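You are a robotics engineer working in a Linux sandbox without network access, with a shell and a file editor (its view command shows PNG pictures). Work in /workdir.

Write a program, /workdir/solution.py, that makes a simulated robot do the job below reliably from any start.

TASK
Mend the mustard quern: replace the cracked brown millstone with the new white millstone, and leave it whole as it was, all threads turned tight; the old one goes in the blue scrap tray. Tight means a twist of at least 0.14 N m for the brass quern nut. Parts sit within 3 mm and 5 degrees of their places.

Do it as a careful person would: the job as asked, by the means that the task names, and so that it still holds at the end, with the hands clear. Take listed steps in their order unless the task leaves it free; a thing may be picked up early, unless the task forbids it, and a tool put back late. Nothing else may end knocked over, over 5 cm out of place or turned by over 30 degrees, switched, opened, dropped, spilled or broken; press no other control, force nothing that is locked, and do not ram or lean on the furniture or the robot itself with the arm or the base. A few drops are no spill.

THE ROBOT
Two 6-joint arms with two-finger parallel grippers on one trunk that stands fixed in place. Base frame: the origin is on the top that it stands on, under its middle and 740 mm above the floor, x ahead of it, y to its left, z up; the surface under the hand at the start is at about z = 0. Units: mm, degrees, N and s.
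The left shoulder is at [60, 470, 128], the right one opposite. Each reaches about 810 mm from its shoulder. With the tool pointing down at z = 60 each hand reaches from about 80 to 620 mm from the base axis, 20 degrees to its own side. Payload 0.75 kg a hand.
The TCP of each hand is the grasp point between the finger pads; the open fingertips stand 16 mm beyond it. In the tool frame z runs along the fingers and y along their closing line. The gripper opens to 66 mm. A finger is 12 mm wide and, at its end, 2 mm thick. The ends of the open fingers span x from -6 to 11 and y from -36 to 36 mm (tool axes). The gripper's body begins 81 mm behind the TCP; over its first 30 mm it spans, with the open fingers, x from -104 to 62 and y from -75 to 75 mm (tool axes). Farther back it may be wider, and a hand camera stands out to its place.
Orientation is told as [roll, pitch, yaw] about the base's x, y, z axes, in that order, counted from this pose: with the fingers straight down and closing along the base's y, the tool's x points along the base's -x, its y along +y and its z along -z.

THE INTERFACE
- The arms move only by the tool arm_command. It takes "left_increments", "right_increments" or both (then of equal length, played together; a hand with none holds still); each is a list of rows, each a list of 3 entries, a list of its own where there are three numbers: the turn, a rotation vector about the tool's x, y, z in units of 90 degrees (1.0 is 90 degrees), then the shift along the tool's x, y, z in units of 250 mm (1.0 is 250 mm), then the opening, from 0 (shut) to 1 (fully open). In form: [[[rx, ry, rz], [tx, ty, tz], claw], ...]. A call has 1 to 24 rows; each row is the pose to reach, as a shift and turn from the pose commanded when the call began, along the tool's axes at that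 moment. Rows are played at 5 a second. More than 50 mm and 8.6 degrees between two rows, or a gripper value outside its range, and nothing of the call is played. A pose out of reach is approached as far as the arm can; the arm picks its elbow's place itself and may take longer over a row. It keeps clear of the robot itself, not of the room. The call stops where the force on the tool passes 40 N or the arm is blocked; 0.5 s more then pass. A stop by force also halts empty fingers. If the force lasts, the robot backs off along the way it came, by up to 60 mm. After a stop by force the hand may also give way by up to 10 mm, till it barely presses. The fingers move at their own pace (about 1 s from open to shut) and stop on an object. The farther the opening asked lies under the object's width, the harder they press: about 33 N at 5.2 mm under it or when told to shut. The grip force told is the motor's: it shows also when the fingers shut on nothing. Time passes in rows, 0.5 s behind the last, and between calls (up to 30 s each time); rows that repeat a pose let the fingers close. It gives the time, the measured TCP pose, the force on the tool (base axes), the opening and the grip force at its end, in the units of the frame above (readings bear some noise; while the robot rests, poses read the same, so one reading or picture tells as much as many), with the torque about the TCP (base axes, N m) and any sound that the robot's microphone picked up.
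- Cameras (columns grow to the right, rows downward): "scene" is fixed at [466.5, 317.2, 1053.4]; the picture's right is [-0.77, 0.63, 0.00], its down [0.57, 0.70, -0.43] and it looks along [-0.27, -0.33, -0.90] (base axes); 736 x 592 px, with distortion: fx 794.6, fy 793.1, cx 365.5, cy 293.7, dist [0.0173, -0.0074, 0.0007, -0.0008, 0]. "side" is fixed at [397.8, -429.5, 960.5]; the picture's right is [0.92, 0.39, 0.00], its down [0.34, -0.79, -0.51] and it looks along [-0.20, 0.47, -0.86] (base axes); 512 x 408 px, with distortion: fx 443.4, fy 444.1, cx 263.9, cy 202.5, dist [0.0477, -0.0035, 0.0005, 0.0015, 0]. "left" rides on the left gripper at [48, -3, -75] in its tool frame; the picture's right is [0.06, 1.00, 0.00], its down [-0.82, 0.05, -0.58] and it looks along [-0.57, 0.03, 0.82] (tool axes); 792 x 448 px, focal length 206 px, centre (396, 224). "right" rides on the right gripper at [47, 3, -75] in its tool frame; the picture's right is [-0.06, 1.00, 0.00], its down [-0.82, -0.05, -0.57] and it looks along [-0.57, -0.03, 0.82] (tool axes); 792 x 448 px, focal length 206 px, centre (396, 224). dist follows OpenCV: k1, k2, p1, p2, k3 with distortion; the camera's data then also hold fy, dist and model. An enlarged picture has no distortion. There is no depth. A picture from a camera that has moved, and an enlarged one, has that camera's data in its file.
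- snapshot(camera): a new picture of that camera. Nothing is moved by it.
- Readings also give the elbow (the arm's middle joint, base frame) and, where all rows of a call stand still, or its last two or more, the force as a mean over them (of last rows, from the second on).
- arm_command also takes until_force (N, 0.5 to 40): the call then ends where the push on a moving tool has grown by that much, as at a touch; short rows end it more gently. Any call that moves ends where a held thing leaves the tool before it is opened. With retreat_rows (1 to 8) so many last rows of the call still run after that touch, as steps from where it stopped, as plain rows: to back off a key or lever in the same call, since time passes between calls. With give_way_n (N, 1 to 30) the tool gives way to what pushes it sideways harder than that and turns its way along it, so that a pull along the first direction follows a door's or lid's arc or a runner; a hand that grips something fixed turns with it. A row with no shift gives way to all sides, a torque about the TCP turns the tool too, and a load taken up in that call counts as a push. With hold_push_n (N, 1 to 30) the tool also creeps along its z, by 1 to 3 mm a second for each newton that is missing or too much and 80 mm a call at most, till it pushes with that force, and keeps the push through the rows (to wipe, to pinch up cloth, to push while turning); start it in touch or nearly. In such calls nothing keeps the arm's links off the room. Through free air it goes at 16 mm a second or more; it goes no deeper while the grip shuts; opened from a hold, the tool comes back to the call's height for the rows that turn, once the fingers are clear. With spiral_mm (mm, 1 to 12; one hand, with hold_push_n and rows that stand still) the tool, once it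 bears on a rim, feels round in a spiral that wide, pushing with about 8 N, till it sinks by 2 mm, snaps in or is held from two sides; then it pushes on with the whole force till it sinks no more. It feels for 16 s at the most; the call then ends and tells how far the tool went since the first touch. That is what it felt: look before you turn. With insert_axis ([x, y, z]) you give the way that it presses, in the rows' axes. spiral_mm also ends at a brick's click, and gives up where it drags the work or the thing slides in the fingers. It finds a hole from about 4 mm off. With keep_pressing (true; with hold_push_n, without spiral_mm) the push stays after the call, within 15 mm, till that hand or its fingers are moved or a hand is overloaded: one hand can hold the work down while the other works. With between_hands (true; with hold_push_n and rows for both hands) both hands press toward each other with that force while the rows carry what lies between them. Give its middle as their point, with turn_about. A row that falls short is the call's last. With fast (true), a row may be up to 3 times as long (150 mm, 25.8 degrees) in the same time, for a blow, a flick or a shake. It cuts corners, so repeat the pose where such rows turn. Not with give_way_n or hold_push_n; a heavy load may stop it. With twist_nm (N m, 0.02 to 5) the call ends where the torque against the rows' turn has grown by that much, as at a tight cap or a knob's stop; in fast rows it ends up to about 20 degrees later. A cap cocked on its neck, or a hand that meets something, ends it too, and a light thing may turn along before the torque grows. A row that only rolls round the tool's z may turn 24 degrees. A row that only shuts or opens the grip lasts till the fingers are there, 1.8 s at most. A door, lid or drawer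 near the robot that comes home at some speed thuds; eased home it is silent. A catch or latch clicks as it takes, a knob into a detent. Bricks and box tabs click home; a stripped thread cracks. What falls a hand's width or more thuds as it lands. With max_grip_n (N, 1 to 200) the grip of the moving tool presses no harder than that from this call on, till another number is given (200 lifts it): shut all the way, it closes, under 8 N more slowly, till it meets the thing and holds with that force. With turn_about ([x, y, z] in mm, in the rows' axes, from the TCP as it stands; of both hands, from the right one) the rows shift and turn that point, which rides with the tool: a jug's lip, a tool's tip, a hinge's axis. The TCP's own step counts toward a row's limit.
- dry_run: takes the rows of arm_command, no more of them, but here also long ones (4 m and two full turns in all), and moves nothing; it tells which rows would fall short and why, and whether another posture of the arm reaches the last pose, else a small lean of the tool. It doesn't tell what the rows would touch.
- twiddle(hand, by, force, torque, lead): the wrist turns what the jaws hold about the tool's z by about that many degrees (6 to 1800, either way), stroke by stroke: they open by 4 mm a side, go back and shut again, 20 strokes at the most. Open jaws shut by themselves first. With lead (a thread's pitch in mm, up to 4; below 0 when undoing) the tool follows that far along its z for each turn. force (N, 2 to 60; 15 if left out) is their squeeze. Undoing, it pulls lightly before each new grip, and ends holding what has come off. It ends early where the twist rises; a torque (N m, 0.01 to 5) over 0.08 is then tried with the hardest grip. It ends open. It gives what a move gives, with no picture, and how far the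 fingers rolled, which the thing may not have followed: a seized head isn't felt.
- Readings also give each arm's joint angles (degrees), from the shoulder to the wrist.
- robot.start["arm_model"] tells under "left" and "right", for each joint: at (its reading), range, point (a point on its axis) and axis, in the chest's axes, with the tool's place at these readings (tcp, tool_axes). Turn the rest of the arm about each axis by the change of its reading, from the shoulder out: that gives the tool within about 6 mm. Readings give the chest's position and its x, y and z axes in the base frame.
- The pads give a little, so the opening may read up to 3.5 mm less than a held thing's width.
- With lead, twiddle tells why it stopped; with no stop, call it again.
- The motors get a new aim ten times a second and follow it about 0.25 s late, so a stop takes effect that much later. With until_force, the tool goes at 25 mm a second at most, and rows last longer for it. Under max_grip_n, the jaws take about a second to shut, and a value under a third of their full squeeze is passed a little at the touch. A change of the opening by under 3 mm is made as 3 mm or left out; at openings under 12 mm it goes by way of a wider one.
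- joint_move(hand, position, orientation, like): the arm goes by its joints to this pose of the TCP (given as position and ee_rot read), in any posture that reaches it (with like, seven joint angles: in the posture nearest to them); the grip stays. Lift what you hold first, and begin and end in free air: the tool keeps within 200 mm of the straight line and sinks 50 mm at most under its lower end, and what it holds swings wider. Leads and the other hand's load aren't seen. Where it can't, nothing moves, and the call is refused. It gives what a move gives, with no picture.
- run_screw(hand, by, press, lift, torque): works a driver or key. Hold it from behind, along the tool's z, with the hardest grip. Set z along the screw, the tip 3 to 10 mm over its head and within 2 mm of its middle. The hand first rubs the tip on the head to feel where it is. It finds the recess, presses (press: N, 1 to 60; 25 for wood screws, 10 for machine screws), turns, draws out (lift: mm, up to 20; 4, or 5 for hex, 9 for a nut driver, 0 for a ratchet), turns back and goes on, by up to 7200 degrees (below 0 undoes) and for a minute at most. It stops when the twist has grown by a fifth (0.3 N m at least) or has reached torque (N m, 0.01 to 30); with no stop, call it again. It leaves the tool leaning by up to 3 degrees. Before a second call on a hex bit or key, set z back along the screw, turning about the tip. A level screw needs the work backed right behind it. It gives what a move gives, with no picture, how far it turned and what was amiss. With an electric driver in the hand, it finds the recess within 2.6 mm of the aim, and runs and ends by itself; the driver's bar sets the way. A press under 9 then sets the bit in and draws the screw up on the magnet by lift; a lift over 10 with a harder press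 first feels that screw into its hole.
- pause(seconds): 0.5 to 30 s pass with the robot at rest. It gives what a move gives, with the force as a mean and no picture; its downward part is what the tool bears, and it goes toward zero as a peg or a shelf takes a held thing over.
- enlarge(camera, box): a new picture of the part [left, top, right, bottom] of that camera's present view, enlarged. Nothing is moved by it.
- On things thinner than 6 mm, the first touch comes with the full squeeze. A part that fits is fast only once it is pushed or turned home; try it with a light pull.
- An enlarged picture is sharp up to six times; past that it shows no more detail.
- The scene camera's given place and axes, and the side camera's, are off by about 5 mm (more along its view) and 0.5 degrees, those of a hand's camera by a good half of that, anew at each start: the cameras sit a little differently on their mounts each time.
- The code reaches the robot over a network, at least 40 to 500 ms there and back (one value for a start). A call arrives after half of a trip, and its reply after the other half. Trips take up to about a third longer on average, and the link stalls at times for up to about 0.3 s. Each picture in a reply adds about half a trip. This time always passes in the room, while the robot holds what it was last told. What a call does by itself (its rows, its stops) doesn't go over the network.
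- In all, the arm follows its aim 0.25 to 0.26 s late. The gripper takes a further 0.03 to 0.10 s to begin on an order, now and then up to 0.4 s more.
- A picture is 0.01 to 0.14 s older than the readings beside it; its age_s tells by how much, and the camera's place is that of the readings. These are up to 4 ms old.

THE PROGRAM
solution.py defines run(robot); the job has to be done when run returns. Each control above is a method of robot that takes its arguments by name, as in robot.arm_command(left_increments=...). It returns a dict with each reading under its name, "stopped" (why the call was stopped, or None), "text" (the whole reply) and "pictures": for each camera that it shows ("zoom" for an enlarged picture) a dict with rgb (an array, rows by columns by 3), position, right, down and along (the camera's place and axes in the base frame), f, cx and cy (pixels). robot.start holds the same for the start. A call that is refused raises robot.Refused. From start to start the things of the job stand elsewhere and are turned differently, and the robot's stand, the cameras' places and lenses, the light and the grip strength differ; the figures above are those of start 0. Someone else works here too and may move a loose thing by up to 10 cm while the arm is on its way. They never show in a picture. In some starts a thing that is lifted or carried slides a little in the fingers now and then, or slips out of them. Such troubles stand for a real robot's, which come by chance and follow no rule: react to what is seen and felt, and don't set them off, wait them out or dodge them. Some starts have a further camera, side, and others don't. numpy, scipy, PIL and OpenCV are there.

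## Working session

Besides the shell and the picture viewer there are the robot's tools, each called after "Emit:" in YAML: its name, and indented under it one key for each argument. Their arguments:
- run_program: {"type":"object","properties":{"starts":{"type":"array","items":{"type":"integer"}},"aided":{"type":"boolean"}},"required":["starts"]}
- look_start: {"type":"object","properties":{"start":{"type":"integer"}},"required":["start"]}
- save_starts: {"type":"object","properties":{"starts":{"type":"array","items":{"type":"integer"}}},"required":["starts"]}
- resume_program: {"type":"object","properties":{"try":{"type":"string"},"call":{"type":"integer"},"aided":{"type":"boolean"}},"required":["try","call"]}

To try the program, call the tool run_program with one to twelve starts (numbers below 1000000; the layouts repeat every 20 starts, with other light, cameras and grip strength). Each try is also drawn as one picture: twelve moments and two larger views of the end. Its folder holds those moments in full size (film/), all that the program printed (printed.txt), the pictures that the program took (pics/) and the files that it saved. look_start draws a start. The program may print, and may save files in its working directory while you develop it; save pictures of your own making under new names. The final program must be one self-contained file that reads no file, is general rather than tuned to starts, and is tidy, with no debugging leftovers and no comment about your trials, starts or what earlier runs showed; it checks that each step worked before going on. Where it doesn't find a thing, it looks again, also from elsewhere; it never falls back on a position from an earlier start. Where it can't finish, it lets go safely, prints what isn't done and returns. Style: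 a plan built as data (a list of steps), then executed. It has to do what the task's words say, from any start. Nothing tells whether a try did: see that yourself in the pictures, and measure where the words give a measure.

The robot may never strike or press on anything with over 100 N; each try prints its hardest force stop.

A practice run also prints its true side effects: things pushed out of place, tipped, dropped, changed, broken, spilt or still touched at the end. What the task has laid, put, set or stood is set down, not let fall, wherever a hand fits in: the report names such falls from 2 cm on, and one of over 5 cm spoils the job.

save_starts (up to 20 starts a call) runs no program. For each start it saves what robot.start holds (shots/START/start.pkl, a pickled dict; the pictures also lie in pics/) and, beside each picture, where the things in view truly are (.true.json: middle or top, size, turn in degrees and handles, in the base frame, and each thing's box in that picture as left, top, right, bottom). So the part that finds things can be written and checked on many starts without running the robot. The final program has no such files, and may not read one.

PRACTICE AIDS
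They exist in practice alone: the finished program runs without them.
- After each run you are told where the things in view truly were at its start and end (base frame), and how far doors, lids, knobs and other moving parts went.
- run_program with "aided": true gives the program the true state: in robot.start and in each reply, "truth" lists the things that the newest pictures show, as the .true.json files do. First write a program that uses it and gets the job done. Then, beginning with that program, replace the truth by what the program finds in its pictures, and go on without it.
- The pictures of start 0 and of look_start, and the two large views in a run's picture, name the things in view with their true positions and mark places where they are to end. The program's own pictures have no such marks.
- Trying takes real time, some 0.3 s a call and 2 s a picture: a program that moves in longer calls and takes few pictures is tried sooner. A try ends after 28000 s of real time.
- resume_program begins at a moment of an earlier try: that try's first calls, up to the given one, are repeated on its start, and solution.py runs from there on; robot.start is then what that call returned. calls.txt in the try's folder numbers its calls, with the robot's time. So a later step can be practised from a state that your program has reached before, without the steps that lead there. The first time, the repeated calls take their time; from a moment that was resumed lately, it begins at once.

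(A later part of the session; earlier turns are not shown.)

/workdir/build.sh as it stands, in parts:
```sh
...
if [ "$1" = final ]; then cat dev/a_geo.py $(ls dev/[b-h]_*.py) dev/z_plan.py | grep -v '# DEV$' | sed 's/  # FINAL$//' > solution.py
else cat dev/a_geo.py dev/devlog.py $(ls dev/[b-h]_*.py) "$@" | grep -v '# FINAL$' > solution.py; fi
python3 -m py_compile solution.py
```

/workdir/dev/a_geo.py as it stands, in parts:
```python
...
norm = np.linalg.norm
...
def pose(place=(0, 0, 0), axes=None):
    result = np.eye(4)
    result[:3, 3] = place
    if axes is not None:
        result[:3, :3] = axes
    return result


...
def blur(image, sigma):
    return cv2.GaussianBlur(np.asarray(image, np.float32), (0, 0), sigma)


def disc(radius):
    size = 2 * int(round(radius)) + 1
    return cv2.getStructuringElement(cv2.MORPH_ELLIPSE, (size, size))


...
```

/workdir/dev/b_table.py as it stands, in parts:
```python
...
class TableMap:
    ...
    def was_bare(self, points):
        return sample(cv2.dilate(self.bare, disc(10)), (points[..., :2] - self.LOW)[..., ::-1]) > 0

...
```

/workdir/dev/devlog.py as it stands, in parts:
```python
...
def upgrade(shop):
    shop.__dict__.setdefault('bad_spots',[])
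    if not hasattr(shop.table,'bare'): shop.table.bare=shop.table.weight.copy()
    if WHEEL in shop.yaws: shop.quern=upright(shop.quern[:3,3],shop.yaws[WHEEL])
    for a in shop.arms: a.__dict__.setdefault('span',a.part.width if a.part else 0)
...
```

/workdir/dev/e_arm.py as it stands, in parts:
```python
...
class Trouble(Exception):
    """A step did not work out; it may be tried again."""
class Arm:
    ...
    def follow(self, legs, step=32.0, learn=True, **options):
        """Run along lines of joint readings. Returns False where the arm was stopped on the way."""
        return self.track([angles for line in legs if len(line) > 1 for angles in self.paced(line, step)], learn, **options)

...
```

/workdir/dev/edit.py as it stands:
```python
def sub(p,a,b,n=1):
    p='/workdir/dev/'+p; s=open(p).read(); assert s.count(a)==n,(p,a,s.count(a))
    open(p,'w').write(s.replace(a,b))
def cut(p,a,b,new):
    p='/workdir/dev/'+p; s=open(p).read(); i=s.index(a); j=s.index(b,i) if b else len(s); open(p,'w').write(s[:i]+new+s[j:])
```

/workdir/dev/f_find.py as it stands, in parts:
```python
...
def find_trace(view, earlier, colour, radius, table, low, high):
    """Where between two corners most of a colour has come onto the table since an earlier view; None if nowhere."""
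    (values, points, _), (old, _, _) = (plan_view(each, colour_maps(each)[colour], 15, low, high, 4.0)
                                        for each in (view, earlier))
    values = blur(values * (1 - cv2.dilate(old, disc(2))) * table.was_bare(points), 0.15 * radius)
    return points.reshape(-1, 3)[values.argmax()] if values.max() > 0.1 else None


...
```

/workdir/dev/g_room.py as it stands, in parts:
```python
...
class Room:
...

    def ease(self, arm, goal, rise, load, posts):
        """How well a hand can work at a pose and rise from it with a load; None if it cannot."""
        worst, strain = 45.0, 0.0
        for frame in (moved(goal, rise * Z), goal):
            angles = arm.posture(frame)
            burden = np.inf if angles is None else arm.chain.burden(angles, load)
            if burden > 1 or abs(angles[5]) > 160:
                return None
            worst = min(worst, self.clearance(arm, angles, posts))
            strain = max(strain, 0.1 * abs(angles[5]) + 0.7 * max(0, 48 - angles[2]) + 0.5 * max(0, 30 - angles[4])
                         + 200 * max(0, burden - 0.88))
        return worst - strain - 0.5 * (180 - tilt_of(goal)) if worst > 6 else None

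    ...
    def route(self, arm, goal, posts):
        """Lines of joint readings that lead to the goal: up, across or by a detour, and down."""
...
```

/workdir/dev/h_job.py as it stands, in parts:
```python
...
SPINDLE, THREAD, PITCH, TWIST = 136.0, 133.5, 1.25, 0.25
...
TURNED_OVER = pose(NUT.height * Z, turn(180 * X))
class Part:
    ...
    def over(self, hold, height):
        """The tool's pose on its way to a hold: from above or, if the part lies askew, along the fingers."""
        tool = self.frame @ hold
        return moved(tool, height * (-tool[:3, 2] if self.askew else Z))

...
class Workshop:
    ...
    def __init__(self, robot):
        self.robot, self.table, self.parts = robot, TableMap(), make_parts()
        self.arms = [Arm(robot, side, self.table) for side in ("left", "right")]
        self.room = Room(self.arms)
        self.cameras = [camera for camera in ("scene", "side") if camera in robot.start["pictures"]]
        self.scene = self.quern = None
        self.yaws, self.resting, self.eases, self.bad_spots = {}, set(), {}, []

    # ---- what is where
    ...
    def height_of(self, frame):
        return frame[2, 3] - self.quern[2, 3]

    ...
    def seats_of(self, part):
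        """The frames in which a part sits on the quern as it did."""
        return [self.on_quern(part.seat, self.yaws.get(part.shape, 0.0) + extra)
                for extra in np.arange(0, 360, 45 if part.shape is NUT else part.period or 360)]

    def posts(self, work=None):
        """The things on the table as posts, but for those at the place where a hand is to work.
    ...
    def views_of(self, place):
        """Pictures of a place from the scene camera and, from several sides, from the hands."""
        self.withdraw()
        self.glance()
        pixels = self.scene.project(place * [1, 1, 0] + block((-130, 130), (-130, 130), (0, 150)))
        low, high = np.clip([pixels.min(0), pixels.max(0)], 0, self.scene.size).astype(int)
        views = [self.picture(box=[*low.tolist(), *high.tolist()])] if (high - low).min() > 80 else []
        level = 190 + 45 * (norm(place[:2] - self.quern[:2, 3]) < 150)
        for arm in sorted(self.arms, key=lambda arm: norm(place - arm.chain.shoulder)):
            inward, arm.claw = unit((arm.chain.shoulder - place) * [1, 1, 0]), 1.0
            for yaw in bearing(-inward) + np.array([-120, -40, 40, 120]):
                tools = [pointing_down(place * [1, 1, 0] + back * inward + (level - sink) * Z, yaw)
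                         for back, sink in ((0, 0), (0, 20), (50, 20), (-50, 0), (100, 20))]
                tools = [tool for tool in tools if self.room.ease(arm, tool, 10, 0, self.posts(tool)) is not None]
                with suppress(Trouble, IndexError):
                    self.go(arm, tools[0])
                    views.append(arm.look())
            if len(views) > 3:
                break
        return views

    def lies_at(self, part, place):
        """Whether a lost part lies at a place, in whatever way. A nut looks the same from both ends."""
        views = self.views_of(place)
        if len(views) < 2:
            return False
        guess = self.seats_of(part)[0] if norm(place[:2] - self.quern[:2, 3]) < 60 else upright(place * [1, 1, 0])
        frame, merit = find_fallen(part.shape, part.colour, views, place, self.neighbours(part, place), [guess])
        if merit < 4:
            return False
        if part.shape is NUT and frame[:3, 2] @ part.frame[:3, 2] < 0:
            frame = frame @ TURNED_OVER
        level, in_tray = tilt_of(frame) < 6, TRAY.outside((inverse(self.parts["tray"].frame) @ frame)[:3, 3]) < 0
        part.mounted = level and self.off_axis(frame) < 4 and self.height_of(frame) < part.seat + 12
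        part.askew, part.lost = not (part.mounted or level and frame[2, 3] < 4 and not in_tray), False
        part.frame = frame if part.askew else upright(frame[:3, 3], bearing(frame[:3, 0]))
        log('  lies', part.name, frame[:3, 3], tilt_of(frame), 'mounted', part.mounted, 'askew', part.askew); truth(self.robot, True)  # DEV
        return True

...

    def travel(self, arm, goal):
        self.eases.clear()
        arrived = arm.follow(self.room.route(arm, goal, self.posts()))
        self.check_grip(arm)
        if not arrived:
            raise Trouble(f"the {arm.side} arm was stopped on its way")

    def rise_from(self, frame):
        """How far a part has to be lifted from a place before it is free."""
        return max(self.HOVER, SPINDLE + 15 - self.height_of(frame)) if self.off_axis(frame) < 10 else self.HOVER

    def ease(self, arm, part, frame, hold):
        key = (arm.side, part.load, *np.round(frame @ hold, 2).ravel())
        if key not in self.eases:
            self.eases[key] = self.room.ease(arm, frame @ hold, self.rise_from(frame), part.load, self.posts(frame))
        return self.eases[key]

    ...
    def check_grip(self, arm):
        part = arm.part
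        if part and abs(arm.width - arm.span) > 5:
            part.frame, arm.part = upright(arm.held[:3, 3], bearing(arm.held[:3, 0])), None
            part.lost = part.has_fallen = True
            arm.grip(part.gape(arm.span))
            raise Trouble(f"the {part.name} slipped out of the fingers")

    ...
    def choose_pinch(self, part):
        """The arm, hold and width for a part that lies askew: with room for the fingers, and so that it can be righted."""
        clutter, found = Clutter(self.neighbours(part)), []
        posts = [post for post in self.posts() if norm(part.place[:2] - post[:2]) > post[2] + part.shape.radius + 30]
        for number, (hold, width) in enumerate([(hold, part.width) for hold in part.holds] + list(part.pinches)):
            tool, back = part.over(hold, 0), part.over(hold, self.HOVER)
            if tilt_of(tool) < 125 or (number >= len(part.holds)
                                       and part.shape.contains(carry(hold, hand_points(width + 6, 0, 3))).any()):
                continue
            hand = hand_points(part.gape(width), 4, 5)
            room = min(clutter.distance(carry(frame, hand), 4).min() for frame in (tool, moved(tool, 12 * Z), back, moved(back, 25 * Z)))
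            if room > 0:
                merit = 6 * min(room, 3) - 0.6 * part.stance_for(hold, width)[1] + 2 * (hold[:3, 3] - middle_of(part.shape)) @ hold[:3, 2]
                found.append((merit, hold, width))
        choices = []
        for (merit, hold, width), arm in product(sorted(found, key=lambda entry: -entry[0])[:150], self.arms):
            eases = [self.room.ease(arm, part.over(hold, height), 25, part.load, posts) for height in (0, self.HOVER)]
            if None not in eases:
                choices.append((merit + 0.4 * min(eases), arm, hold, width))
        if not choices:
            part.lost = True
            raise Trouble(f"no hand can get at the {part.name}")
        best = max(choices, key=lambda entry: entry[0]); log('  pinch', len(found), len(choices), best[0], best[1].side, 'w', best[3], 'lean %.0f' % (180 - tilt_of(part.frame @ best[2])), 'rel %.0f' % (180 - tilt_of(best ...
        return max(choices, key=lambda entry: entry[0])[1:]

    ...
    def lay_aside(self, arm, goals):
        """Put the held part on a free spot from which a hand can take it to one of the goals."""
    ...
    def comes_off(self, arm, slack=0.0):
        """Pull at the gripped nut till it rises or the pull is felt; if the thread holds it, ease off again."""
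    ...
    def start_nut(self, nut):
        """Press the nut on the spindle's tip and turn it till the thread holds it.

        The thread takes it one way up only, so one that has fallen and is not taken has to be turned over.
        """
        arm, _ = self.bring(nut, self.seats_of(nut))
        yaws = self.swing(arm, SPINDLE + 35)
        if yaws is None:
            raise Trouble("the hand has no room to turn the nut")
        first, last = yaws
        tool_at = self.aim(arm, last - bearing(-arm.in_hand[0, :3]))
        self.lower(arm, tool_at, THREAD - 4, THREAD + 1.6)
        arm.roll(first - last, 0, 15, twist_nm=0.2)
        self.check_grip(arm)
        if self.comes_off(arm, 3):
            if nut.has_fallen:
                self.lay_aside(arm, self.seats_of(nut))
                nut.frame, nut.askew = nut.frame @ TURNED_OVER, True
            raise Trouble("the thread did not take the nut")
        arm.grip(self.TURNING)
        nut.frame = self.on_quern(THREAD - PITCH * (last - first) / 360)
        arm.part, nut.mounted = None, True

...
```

```bash
cd /workdir; python3 - <<'E'
exec(open('/workdir/dev/edit.py').read())
sub('f_find.py','values = blur(values * (1 - cv2.dilate(old, disc(2))) * table.was_bare(points), 0.15 * radius)','values = blur(np.maximum(0, values - cv2.dilate(old, disc(2))) * table.was_bare(points), 0.15 * radius)')
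sub('h_job.py','if merit < 4:','if merit < 5.5:')
sub('g_room.py','def ease(self, arm, goal, rise, load, posts):\n        """How well a hand can work at a pose and rise from it with a load; None if it cannot."""','def ease(self, arm, goal, rise, load, posts, need=6):\n        """How well a hand can work at a pose and rise from it with a load; None if it cannot, or lacks the room needed."""')
sub('g_room.py','if worst > 6 else None','if worst > need else None')
sub('h_job.py','self.room.ease(arm, tool, 10, 0, self.posts(tool)) is not None]','self.room.ease(arm, tool, 10, 0, self.posts(tool), 22) is not None]')
cut('h_job.py','    def travel(self, arm, goal):','    def rise_from(','''    def travel(self, arm, goal):
        """Follow a free route to a pose. An arm that does not get through goes back the way it came."""
        self.eases.clear()
        lines = self.room.route(arm, goal, self.posts())
        arrived = arm.follow(lines)
        self.check_grip(arm)
        if not arrived:
            way = np.vstack(lines)
            arm.follow([[arm.angles, *way[:norm(way - arm.angles, axis=1).argmin()][::-1]]])
            raise Trouble(f"the {arm.side} arm was stopped on its way")

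''')
sub('h_job.py','''        The thread takes it one way up only, so one that has fallen and is not taken has to be turned over.
''','''        The thread takes it one way up only: one that has fallen, and slides over it or fails again, is turned over.
''')
sub('h_job.py','''        if self.comes_off(arm, 3):
            if nut.has_fallen:
                self.lay_aside(arm, self.seats_of(nut))
                nut.frame, nut.askew = nut.frame @ TURNED_OVER, True
''','''        slid_over = self.height_of(arm.held) < THREAD - 1
        if self.comes_off(arm, 3):
            self.false_starts += 2 if slid_over else 1
            if nut.has_fallen and self.false_starts > 1:
                self.lay_aside(arm, self.seats_of(nut))
                nut.frame, nut.askew, self.false_starts = nut.frame @ TURNED_OVER, True, 0
''')
sub('h_job.py','''        self.yaws, self.resting, self.eases, self.bad_spots = {}, set(), {}, []
''','''        self.yaws, self.resting, self.eases, self.bad_spots, self.false_starts = {}, set(), {}, [], 0
''')
sub('h_job.py','            if room > 0:\n','            if room > -0.6:\n')
sub('devlog.py',"    shop.__dict__.setdefault('bad_spots',[])","    shop.__dict__.setdefault('bad_spots',[]); shop.__dict__.setdefault('false_starts',0)")
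E
./build.sh dev/z_plan.py; echo /workdir/runs/050_start309/state_c78.pkl >> dev/resume.txt; echo /workdir/runs/041_start145/$(ls runs/041_start145 | grep state_c | tail -1) >> dev/resume.txt; ls runs/041_start1{45,47,51}/state_c* runs/038_start122/state_c*; cat build.sh
```

```text
runs/038_start122/state_c144.pkl
runs/041_start145/state_c255.pkl
runs/041_start147/state_c168.pkl
runs/041_start151/state_c166.pkl
#!/bin/sh
# build.sh tail.py : dev build (with logging); build.sh final : the tidy program
cd /workdir
if [ "$1" = final ]; then cat dev/a_geo.py $(ls dev/[b-h]_*.py) dev/z_plan.py | grep -v '# DEV$' | sed 's/  # FINAL$//' > solution.py
else cat dev/a_geo.py dev/devlog.py $(ls dev/[b-h]_*.py) "$@" | grep -v '# FINAL$' > solution.py; fi
python3 -m py_compile solution.py
```

Emit:
resume_program:
  try: "050_start309"
  call: 78
  aided: true

```text
start 309: the program ran to its end; ended at 1110 s after 385 calls; force stops 0; side effects: none; picture: runs/051_start309/film.png
truly, at the start (base frame, mm): new white millstone middle [255.0, 183.0, 21.0], turned -106.0 degrees; yellow stone cover middle [218.0, -30.0, 73.0], turned -90.0 degrees; red hand wheel middle [218.0, -31.0, 122.0], turned -90.0 degrees; brass quern nut middle [218.0, -30.0, 133.0], turned -90.0 degrees; cracked brown millstone middle [218.0, -30.0, 69.0], turned -90.0 degrees; quern scrap top [243.0, -224.0, 4.0], turned -109.0 degrees; blue scrap tray middle [243.0, -224.0, 15.0], turned -109.0 degrees; quern leaflet middle [529.0, -40.0, 133.0], turned -70.0 degrees
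truly, at the end (base frame, mm): new white millstone middle [218.0, -31.0, 69.0], turned -90.0 degrees; yellow stone cover middle [218.0, -28.0, 73.0], turned -90.0 degrees; red hand wheel middle [218.0, -31.0, 122.0], turned -90.0 degrees; brass quern nut middle [218.0, -30.0, 133.0], turned -23.0 degrees; cracked brown millstone middle [242.0, -224.0, 25.0], turned -90.0 degrees; quern scrap top [243.0, -224.0, 4.0], turned -109.0 degrees; blue scrap tray middle [243.0, -224.0, 15.0], turned -109.0 degrees
lay the nut aside: the right arm cannot reach [ 99. 173.  17.]
start the nut on its thread: the thread did not take the nut
The quern is mended.
```

```bash
cd /workdir; ./build.sh final; grep -n "log(\|truth\|tell(\|DEV\|keep_" solution.py; python3 -m pyflakes solution.py 2>&1 | head; wc solution.py; awk 'length>130' solution.py | wc -l; cp solution.py dev/fallback_v3.py.txt
```

```text
159:    logs = np.log(rgb + 6.0)
205:        light = np.log(view.rgb @ np.float32([0.3, 0.45, 0.25]) + 5)
949:        light = np.log((rgb[..., 1] + 6) / (colour[1] + 6))
python3.13: No module named pyflakes
  2179  13376 110186 solution.py
4
```

Emit:
run_program:
  starts: [312,313,314,315,316,317,318,319,320,321,322,323]

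```text
start 312: the program ran to its end; ended at 567 s after 277 calls; force stops 0; side effects: none; picture: runs/052_start312/film.png
truly, at the start (base frame, mm): new white millstone middle [72.0, -245.0, 21.0], turned 3.0 degrees; yellow stone cover middle [182.0, 30.0, 73.0], turned 90.0 degrees; red hand wheel middle [182.0, 31.0, 122.0], turned 90.0 degrees; brass quern nut middle [182.0, 30.0, 133.0], turned 90.0 degrees; cracked brown millstone middle [182.0, 30.0, 69.0], turned 90.0 degrees; quern scrap top [217.0, 269.0, 4.0], turned 122.0 degrees; blue scrap tray middle [217.0, 269.0, 15.0], turned 122.0 degrees
truly, at the end (base frame, mm): new white millstone middle [182.0, 31.0, 69.0], turned -30.0 degrees; yellow stone cover middle [182.0, 30.0, 73.0], turned 90.0 degrees; red hand wheel middle [182.0, 31.0, 122.0], turned 90.0 degrees; brass quern nut middle [182.0, 30.0, 133.0], turned 154.0 degrees; cracked brown millstone middle [218.0, 268.0, 25.0], turned 92.0 degrees; quern scrap top [217.0, 269.0, 4.0], turned 122.0 degrees; blue scrap tray middle [217.0, 269.0, 15.0], turned 122.0 degrees
The quern is mended.

start 313: the program ran to its end; ended at 995 s after 476 calls; force stops 0; side effects: none; picture: runs/052_start313/film.png
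truly, at the start (base frame, mm): new white millstone middle [306.0, -140.0, 21.0], turned -83.0 degrees; yellow stone cover middle [132.0, 30.0, 73.0], turned 90.0 degrees; red hand wheel middle [132.0, 31.0, 122.0], turned 90.0 degrees; brass quern nut middle [132.0, 30.0, 133.0], turned 90.0 degrees; quern scrap top [61.0, 244.0, 4.0], turned 62.0 degrees; blue scrap tray middle [61.0, 244.0, 15.0], turned 62.0 degrees
truly, at the end (base frame, mm): new white millstone middle [132.0, 30.0, 69.0], turned -90.0 degrees; yellow stone cover middle [132.0, 30.0, 73.0], turned 90.0 degrees; red hand wheel middle [132.0, 31.0, 122.0], turned 91.0 degrees; brass quern nut middle [132.0, 30.0, 133.0], turned -162.0 degrees; cracked brown millstone middle [68.0, 239.0, 25.0], turned 31.0 degrees; quern scrap top [61.0, 244.0, 4.0], turned 62.0 degrees
unscrew the nut: the brass nut slipped out of the fingers
start the nut on its thread: the thread did not take the nut
The quern is mended.

start 314: the program ran to its end; ended at 688 s after 286 calls; force stops 0; side effects: none; picture: runs/052_start314/film.png
truly, at the start (base frame, mm): new white millstone middle [254.0, 104.0, 21.0], turned 120.0 degrees; yellow stone cover middle [268.0, -80.0, 73.0], turned -90.0 degrees; red hand wheel middle [268.0, -81.0, 122.0], turned -90.0 degrees; brass quern nut middle [268.0, -80.0, 133.0], turned -90.0 degrees; cracked brown millstone middle [268.0, -80.0, 69.0], turned -90.0 degrees; quern scrap top [210.0, -274.0, 4.0], turned -95.0 degrees; blue scrap tray middle [210.0, -274.0, 15.0], turned -95.0 degrees; quern leaflet middle [540.0, 14.0, 133.0], turned -80.0 degrees
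truly, at the end (base frame, mm): new white millstone middle [268.0, -80.0, 69.0], turned 149.0 degrees; yellow stone cover middle [268.0, -80.0, 73.0], turned -90.0 degrees; red hand wheel middle [268.0, -81.0, 122.0], turned -90.0 degrees; brass quern nut middle [268.0, -80.0, 133.0], turned -36.0 degrees; cracked brown millstone middle [210.0, -274.0, 25.0], turned -90.0 degrees; quern scrap top [210.0, -274.0, 4.0], turned -95.0 degrees; blue scrap tray middle [210.0, -274.0, 15.0], turned -95.0 degrees
The quern is mended.

start 315: the program ran to its end; ended at 628 s after 298 calls; force stops 0; side effects: none; picture: runs/052_start315/film.png
truly, at the start (base frame, mm): new white millstone middle [249.0, 217.0, 21.0], turned 61.0 degrees; yellow stone cover middle [268.0, -80.0, 73.0], turned -90.0 degrees; red hand wheel middle [268.0, -81.0, 122.0], turned -90.0 degrees; brass quern nut middle [268.0, -80.0, 133.0], turned -90.0 degrees; cracked brown millstone middle [268.0, -80.0, 69.0], turned -90.0 degrees; quern scrap top [219.0, -262.0, 4.0], turned -70.0 degrees; blue scrap tray middle [219.0, -262.0, 15.0], turned -70.0 degrees; quern leaflet middle [504.0, -94.0, 133.0], turned -78.0 degrees
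truly, at the end (base frame, mm): new white millstone middle [268.0, -80.0, 69.0], turned 30.0 degrees; yellow stone cover middle [268.0, -79.0, 73.0], turned -90.0 degrees; red hand wheel middle [268.0, -81.0, 122.0], turned -90.0 degrees; brass quern nut middle [268.0, -80.0, 133.0], turned 15.0 degrees; cracked brown millstone middle [219.0, -261.0, 25.0], turned -90.0 degrees; quern scrap top [219.0, -261.0, 4.0], turned -70.0 degrees; blue scrap tray middle [219.0, -261.0, 15.0], turned -70.0 degrees
The quern is mended.

start 316: the program ran to its end; ended at 731 s after 301 calls; force stops 0; side effects: none; picture: runs/052_start316/film.png
truly, at the start (base frame, mm): new white millstone middle [102.0, -261.0, 21.0], turned -50.0 degrees; yellow stone cover middle [132.0, -20.0, 73.0], turned 90.0 degrees; red hand wheel middle [132.0, -19.0, 122.0], turned 90.0 degrees; brass quern nut middle [132.0, -20.0, 133.0], turned 90.0 degrees; cracked brown millstone middle [132.0, -20.0, 69.0], turned 90.0 degrees; quern scrap top [195.0, 169.0, 4.0], turned 123.0 degrees
truly, at the end (base frame, mm): new white millstone middle [132.0, -20.0, 69.0], turned -91.0 degrees; yellow stone cover middle [132.0, -21.0, 73.0], turned 90.0 degrees; red hand wheel middle [132.0, -19.0, 122.0], turned 91.0 degrees; brass quern nut middle [132.0, -20.0, 133.0], turned 146.0 degrees; cracked brown millstone middle [196.0, 171.0, 25.0], turned 30.0 degrees; quern scrap top [195.0, 169.0, 4.0], turned 123.0 degrees; blue scrap tray middle [195.0, 169.0, 15.0], turned 123.0 degrees
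The quern is mended.

start 317: the program ran to its end; ended at 683 s after 295 calls; force stops 0; side effects: none; picture: runs/052_start317/film.png
truly, at the start (base frame, mm): new white millstone middle [123.0, -280.0, 21.0], turned 55.0 degrees; yellow stone cover middle [132.0, -20.0, 73.0], turned 90.0 degrees; red hand wheel middle [132.0, -19.0, 122.0], turned 90.0 degrees; brass quern nut middle [132.0, -20.0, 133.0], turned 90.0 degrees; cracked brown millstone middle [132.0, -20.0, 69.0], turned 90.0 degrees; quern scrap top [67.0, 224.0, 4.0], turned 68.0 degrees; blue scrap tray middle [67.0, 224.0, 15.0], turned 68.0 degrees
truly, at the end (base frame, mm): new white millstone middle [132.0, -19.0, 69.0], turned 29.0 degrees; yellow stone cover middle [133.0, -19.0, 73.0], turned 90.0 degrees; red hand wheel middle [132.0, -19.0, 122.0], turned 93.0 degrees; brass quern nut middle [132.0, -20.0, 133.0], turned -157.0 degrees; cracked brown millstone middle [67.0, 223.0, 25.0], turned 29.0 degrees; quern scrap top [67.0, 224.0, 4.0], turned 68.0 degrees
The quern is mended.

start 318: the program ran to its end; ended at 987 s after 350 calls; force stops 0; side effects: none; picture: runs/052_start318/film.png
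truly, at the start (base frame, mm): new white millstone middle [278.0, 152.0, 21.0], turned -147.0 degrees; yellow stone cover middle [268.0, -80.0, 73.0], turned -90.0 degrees; red hand wheel middle [268.0, -81.0, 122.0], turned -90.0 degrees; brass quern nut middle [268.0, -80.0, 133.0], turned -90.0 degrees; cracked brown millstone middle [268.0, -80.0, 69.0], turned -90.0 degrees; quern scrap top [142.0, -258.0, 4.0], turned -99.0 degrees; blue scrap tray middle [142.0, -258.0, 15.0], turned -99.0 degrees; quern leaflet middle [510.0, 34.0, 133.0], turned -76.0 degrees
truly, at the end (base frame, mm): new white millstone middle [379.0, 189.0, -28.0], turned 84.0 degrees; yellow stone cover middle [470.0, -296.0, 38.0], turned -30.0 degrees; red hand wheel middle [349.0, -375.0, 32.0], turned -150.0 degrees; brass quern nut middle [370.0, -234.0, 7.0], turned 116.0 degrees; cracked brown millstone middle [143.0, -257.0, 25.0], turned -90.0 degrees; quern scrap top [142.0, -257.0, 4.0], turned -99.0 degrees; blue scrap tray middle [142.0, -257.0, 15.0], turned -99.0 degrees
put the white millstone on: the white millstone slipped out of the fingers
put the white millstone on: the white millstone slipped out of the fingers
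put the white millstone on: no hand can get at the white millstone
put the white millstone on: no hand can get at the white millstone
put the white millstone on: no hand can get at the white millstone
put the white millstone on: no hand can get at the white millstone
put the white millstone on: no hand can get at the white millstone
put the white millstone on: no hand can get at the white millstone
put the white millstone on: no hand can get at the white millstone
put the white millstone on: no hand can get at the white millstone
Not done: put the white millstone on; put the cover back; put the hand wheel back; start the nut on its thread; turn the nut tight; take the hands away

start 319: the program ran to its end; ended at 711 s after 311 calls; force stops 0; side effects: none; picture: runs/052_start319/film.png
truly, at the start (base frame, mm): new white millstone middle [137.0, 125.0, 21.0], turned -80.0 degrees; yellow stone cover middle [268.0, 20.0, 73.0], turned -90.0 degrees; red hand wheel middle [268.0, 19.0, 122.0], turned -90.0 degrees; brass quern nut middle [268.0, 20.0, 133.0], turned -90.0 degrees; cracked brown millstone middle [268.0, 20.0, 69.0], turned -90.0 degrees; quern scrap top [231.0, -174.0, 4.0], turned -111.0 degrees; blue scrap tray middle [231.0, -174.0, 15.0], turned -111.0 degrees; quern leaflet middle [570.0, 64.0, 133.0], turned -110.0 degrees
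truly, at the end (base frame, mm): new white millstone middle [268.0, 19.0, 69.0], turned -30.0 degrees; yellow stone cover middle [269.0, 18.0, 73.0], turned -90.0 degrees; red hand wheel middle [269.0, 19.0, 122.0], turned -91.0 degrees; brass quern nut middle [268.0, 20.0, 133.0], turned -109.0 degrees; cracked brown millstone middle [231.0, -173.0, 25.0], turned -90.0 degrees; quern scrap top [232.0, -174.0, 4.0], turned -111.0 degrees; blue scrap tray middle [232.0, -174.0, 15.0], turned -111.0 degrees
start the nut on its thread: the brass nut slipped out of the fingers
The quern is mended.

start 320: the program ran to its end; ended at 628 s after 292 calls; force stops 0; side effects: none; picture: runs/052_start320/film.png
truly, at the start (base frame, mm): new white millstone middle [147.0, -279.0, 21.0], turned 156.0 degrees; yellow stone cover middle [182.0, -70.0, 73.0], turned 90.0 degrees; red hand wheel middle [182.0, -69.0, 122.0], turned 90.0 degrees; brass quern nut middle [182.0, -70.0, 133.0], turned 90.0 degrees; cracked brown millstone middle [182.0, -70.0, 69.0], turned 90.0 degrees; quern scrap top [233.0, 105.0, 4.0], turned 60.0 degrees
truly, at the end (base frame, mm): new white millstone middle [182.0, -71.0, 69.0], turned 150.0 degrees; yellow stone cover middle [182.0, -71.0, 73.0], turned 60.0 degrees; red hand wheel middle [182.0, -69.0, 122.0], turned 91.0 degrees; brass quern nut middle [182.0, -70.0, 133.0], turned 121.0 degrees; cracked brown millstone middle [235.0, 103.0, 25.0], turned 120.0 degrees; quern scrap top [233.0, 104.0, 4.0], turned 60.0 degrees
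The quern is mended.

start 321: the program ran to its end; ended at 594 s after 292 calls; force stops 0; side effects: none; picture: runs/052_start321/film.png
truly, at the start (base frame, mm): new white millstone middle [349.0, 152.0, 21.0], turned -33.0 degrees; yellow stone cover middle [268.0, -80.0, 73.0], turned -90.0 degrees; red hand wheel middle [268.0, -81.0, 122.0], turned -90.0 degrees; brass quern nut middle [268.0, -80.0, 133.0], turned -90.0 degrees; cracked brown millstone middle [268.0, -80.0, 69.0], turned -90.0 degrees; quern scrap top [312.0, -268.0, 4.0], turned -67.0 degrees; blue scrap tray middle [312.0, -268.0, 15.0], turned -67.0 degrees; quern leaflet middle [579.0, -53.0, 133.0], turned -99.0 degrees
truly, at the end (base frame, mm): new white millstone middle [268.0, -80.0, 69.0], turned -30.0 degrees; yellow stone cover middle [269.0, -79.0, 73.0], turned -90.0 degrees; red hand wheel middle [268.0, -82.0, 122.0], turned -92.0 degrees; brass quern nut middle [268.0, -80.0, 133.0], turned 53.0 degrees; cracked brown millstone middle [313.0, -269.0, 25.0], turned -120.0 degrees; quern scrap top [312.0, -268.0, 4.0], turned -67.0 degrees; blue scrap tray middle [312.0, -268.0, 15.0], turned -67.0 degrees
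The quern is mended.

start 322: the program ran to its end; ended at 667 s after 293 calls; force stops 0; side effects: none; picture: runs/052_start322/film.png
truly, at the start (base frame, mm): new white millstone middle [290.0, 202.0, 21.0], turned -172.0 degrees; yellow stone cover middle [218.0, 70.0, 73.0], turned -90.0 degrees; red hand wheel middle [218.0, 69.0, 122.0], turned -90.0 degrees; brass quern nut middle [218.0, 70.0, 133.0], turned -90.0 degrees; cracked brown millstone middle [218.0, 70.0, 69.0], turned -90.0 degrees; quern scrap top [185.0, -180.0, 4.0], turned -110.0 degrees; blue scrap tray middle [185.0, -180.0, 15.0], turned -110.0 degrees; quern leaflet middle [483.0, 86.0, 133.0], turned -88.0 degrees
truly, at the end (base frame, mm): new white millstone middle [218.0, 70.0, 69.0], turned -150.0 degrees; yellow stone cover middle [217.0, 69.0, 73.0], turned -90.0 degrees; red hand wheel middle [218.0, 69.0, 122.0], turned -91.0 degrees; brass quern nut middle [218.0, 70.0, 133.0], turned -33.0 degrees; cracked brown millstone middle [186.0, -178.0, 25.0], turned -88.0 degrees; quern scrap top [185.0, -179.0, 4.0], turned -110.0 degrees; blue scrap tray middle [185.0, -179.0, 15.0], turned -110.0 degrees
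The quern is mended.

start 323: the program ran to its end; ended at 1011 s after 382 calls; force stops 0; side effects: none; picture: runs/052_start323/film.png
truly, at the start (base frame, mm): new white millstone middle [218.0, 174.0, 21.0], turned 178.0 degrees; yellow stone cover middle [168.0, 20.0, 73.0], turned -90.0 degrees; red hand wheel middle [168.0, 19.0, 122.0], turned -90.0 degrees; brass quern nut middle [168.0, 20.0, 133.0], turned -90.0 degrees; cracked brown millstone middle [168.0, 20.0, 69.0], turned -90.0 degrees; quern scrap top [197.0, -165.0, 4.0], turned -77.0 degrees; quern leaflet middle [444.0, -103.0, 133.0], turned -88.0 degrees; blue scrap tray middle [197.0, -165.0, 15.0], turned -77.0 degrees
truly, at the end (base frame, mm): new white millstone middle [168.0, 20.0, 69.0], turned 30.0 degrees; yellow stone cover middle [168.0, 20.0, 73.0], turned -90.0 degrees; red hand wheel middle [168.0, 19.0, 122.0], turned -91.0 degrees; brass quern nut middle [168.0, 20.0, 133.0], turned 98.0 degrees; cracked brown millstone middle [197.0, -164.0, 25.0], turned -120.0 degrees; quern scrap top [197.0, -165.0, 4.0], turned -77.0 degrees; quern leaflet middle [444.0, -103.0, 133.0], turned -88.0 degrees; blue scrap tray middle [197.0, -165.0, 15.0], turned -77.0 degrees
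take the hand wheel off: the hand wheel slipped out of the fingers
take the hand wheel off: the hand wheel slipped out of the fingers
put the cracked millstone in the scrap tray: the cracked millstone slipped out of the fingers
The quern is mended.
```

```bash
cd /workdir; ls; ls runs | tail -30; ls runs/052_start318 runs/052_start320
```

```text
__pycache__
build.sh
dev
ev.py
lg.sh
mont.py
mv.py
old
pics
rl.sh
runs
shots
slips.py
solution.py
start0
sv.py
045_start123
046_start121
047_start121
048_start132
049_start121
050_start300
050_start301
050_start302
050_start303
050_start304
050_start305
050_start306
050_start307
050_start308
050_start309
050_start310
050_start311
051_start309
052_start312
052_start313
052_start314
052_start315
052_start316
052_start317
052_start318
052_start319
052_start320
052_start321
052_start322
052_start323
runs/052_start318:
calls.txt
film
film.png
pics
printed.txt
solution.py

runs/052_start320:
calls.txt
film
film.png
pics
printed.txt
solution.py
```

```bash
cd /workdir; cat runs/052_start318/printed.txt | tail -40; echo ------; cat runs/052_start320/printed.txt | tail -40
```

```text
put the white millstone on: the white millstone slipped out of the fingers
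put the white millstone on: the white millstone slipped out of the fingers
put the white millstone on: no hand can get at the white millstone
put the white millstone on: no hand can get at the white millstone
put the white millstone on: no hand can get at the white millstone
put the white millstone on: no hand can get at the white millstone
put the white millstone on: no hand can get at the white millstone
put the white millstone on: no hand can get at the white millstone
put the white millstone on: no hand can get at the white millstone
put the white millstone on: no hand can get at the white millstone
Not done: put the white millstone on; put the cover back; put the hand wheel back; start the nut on its thread; turn the nut tight; take the hands away
------
The quern is mended.
```

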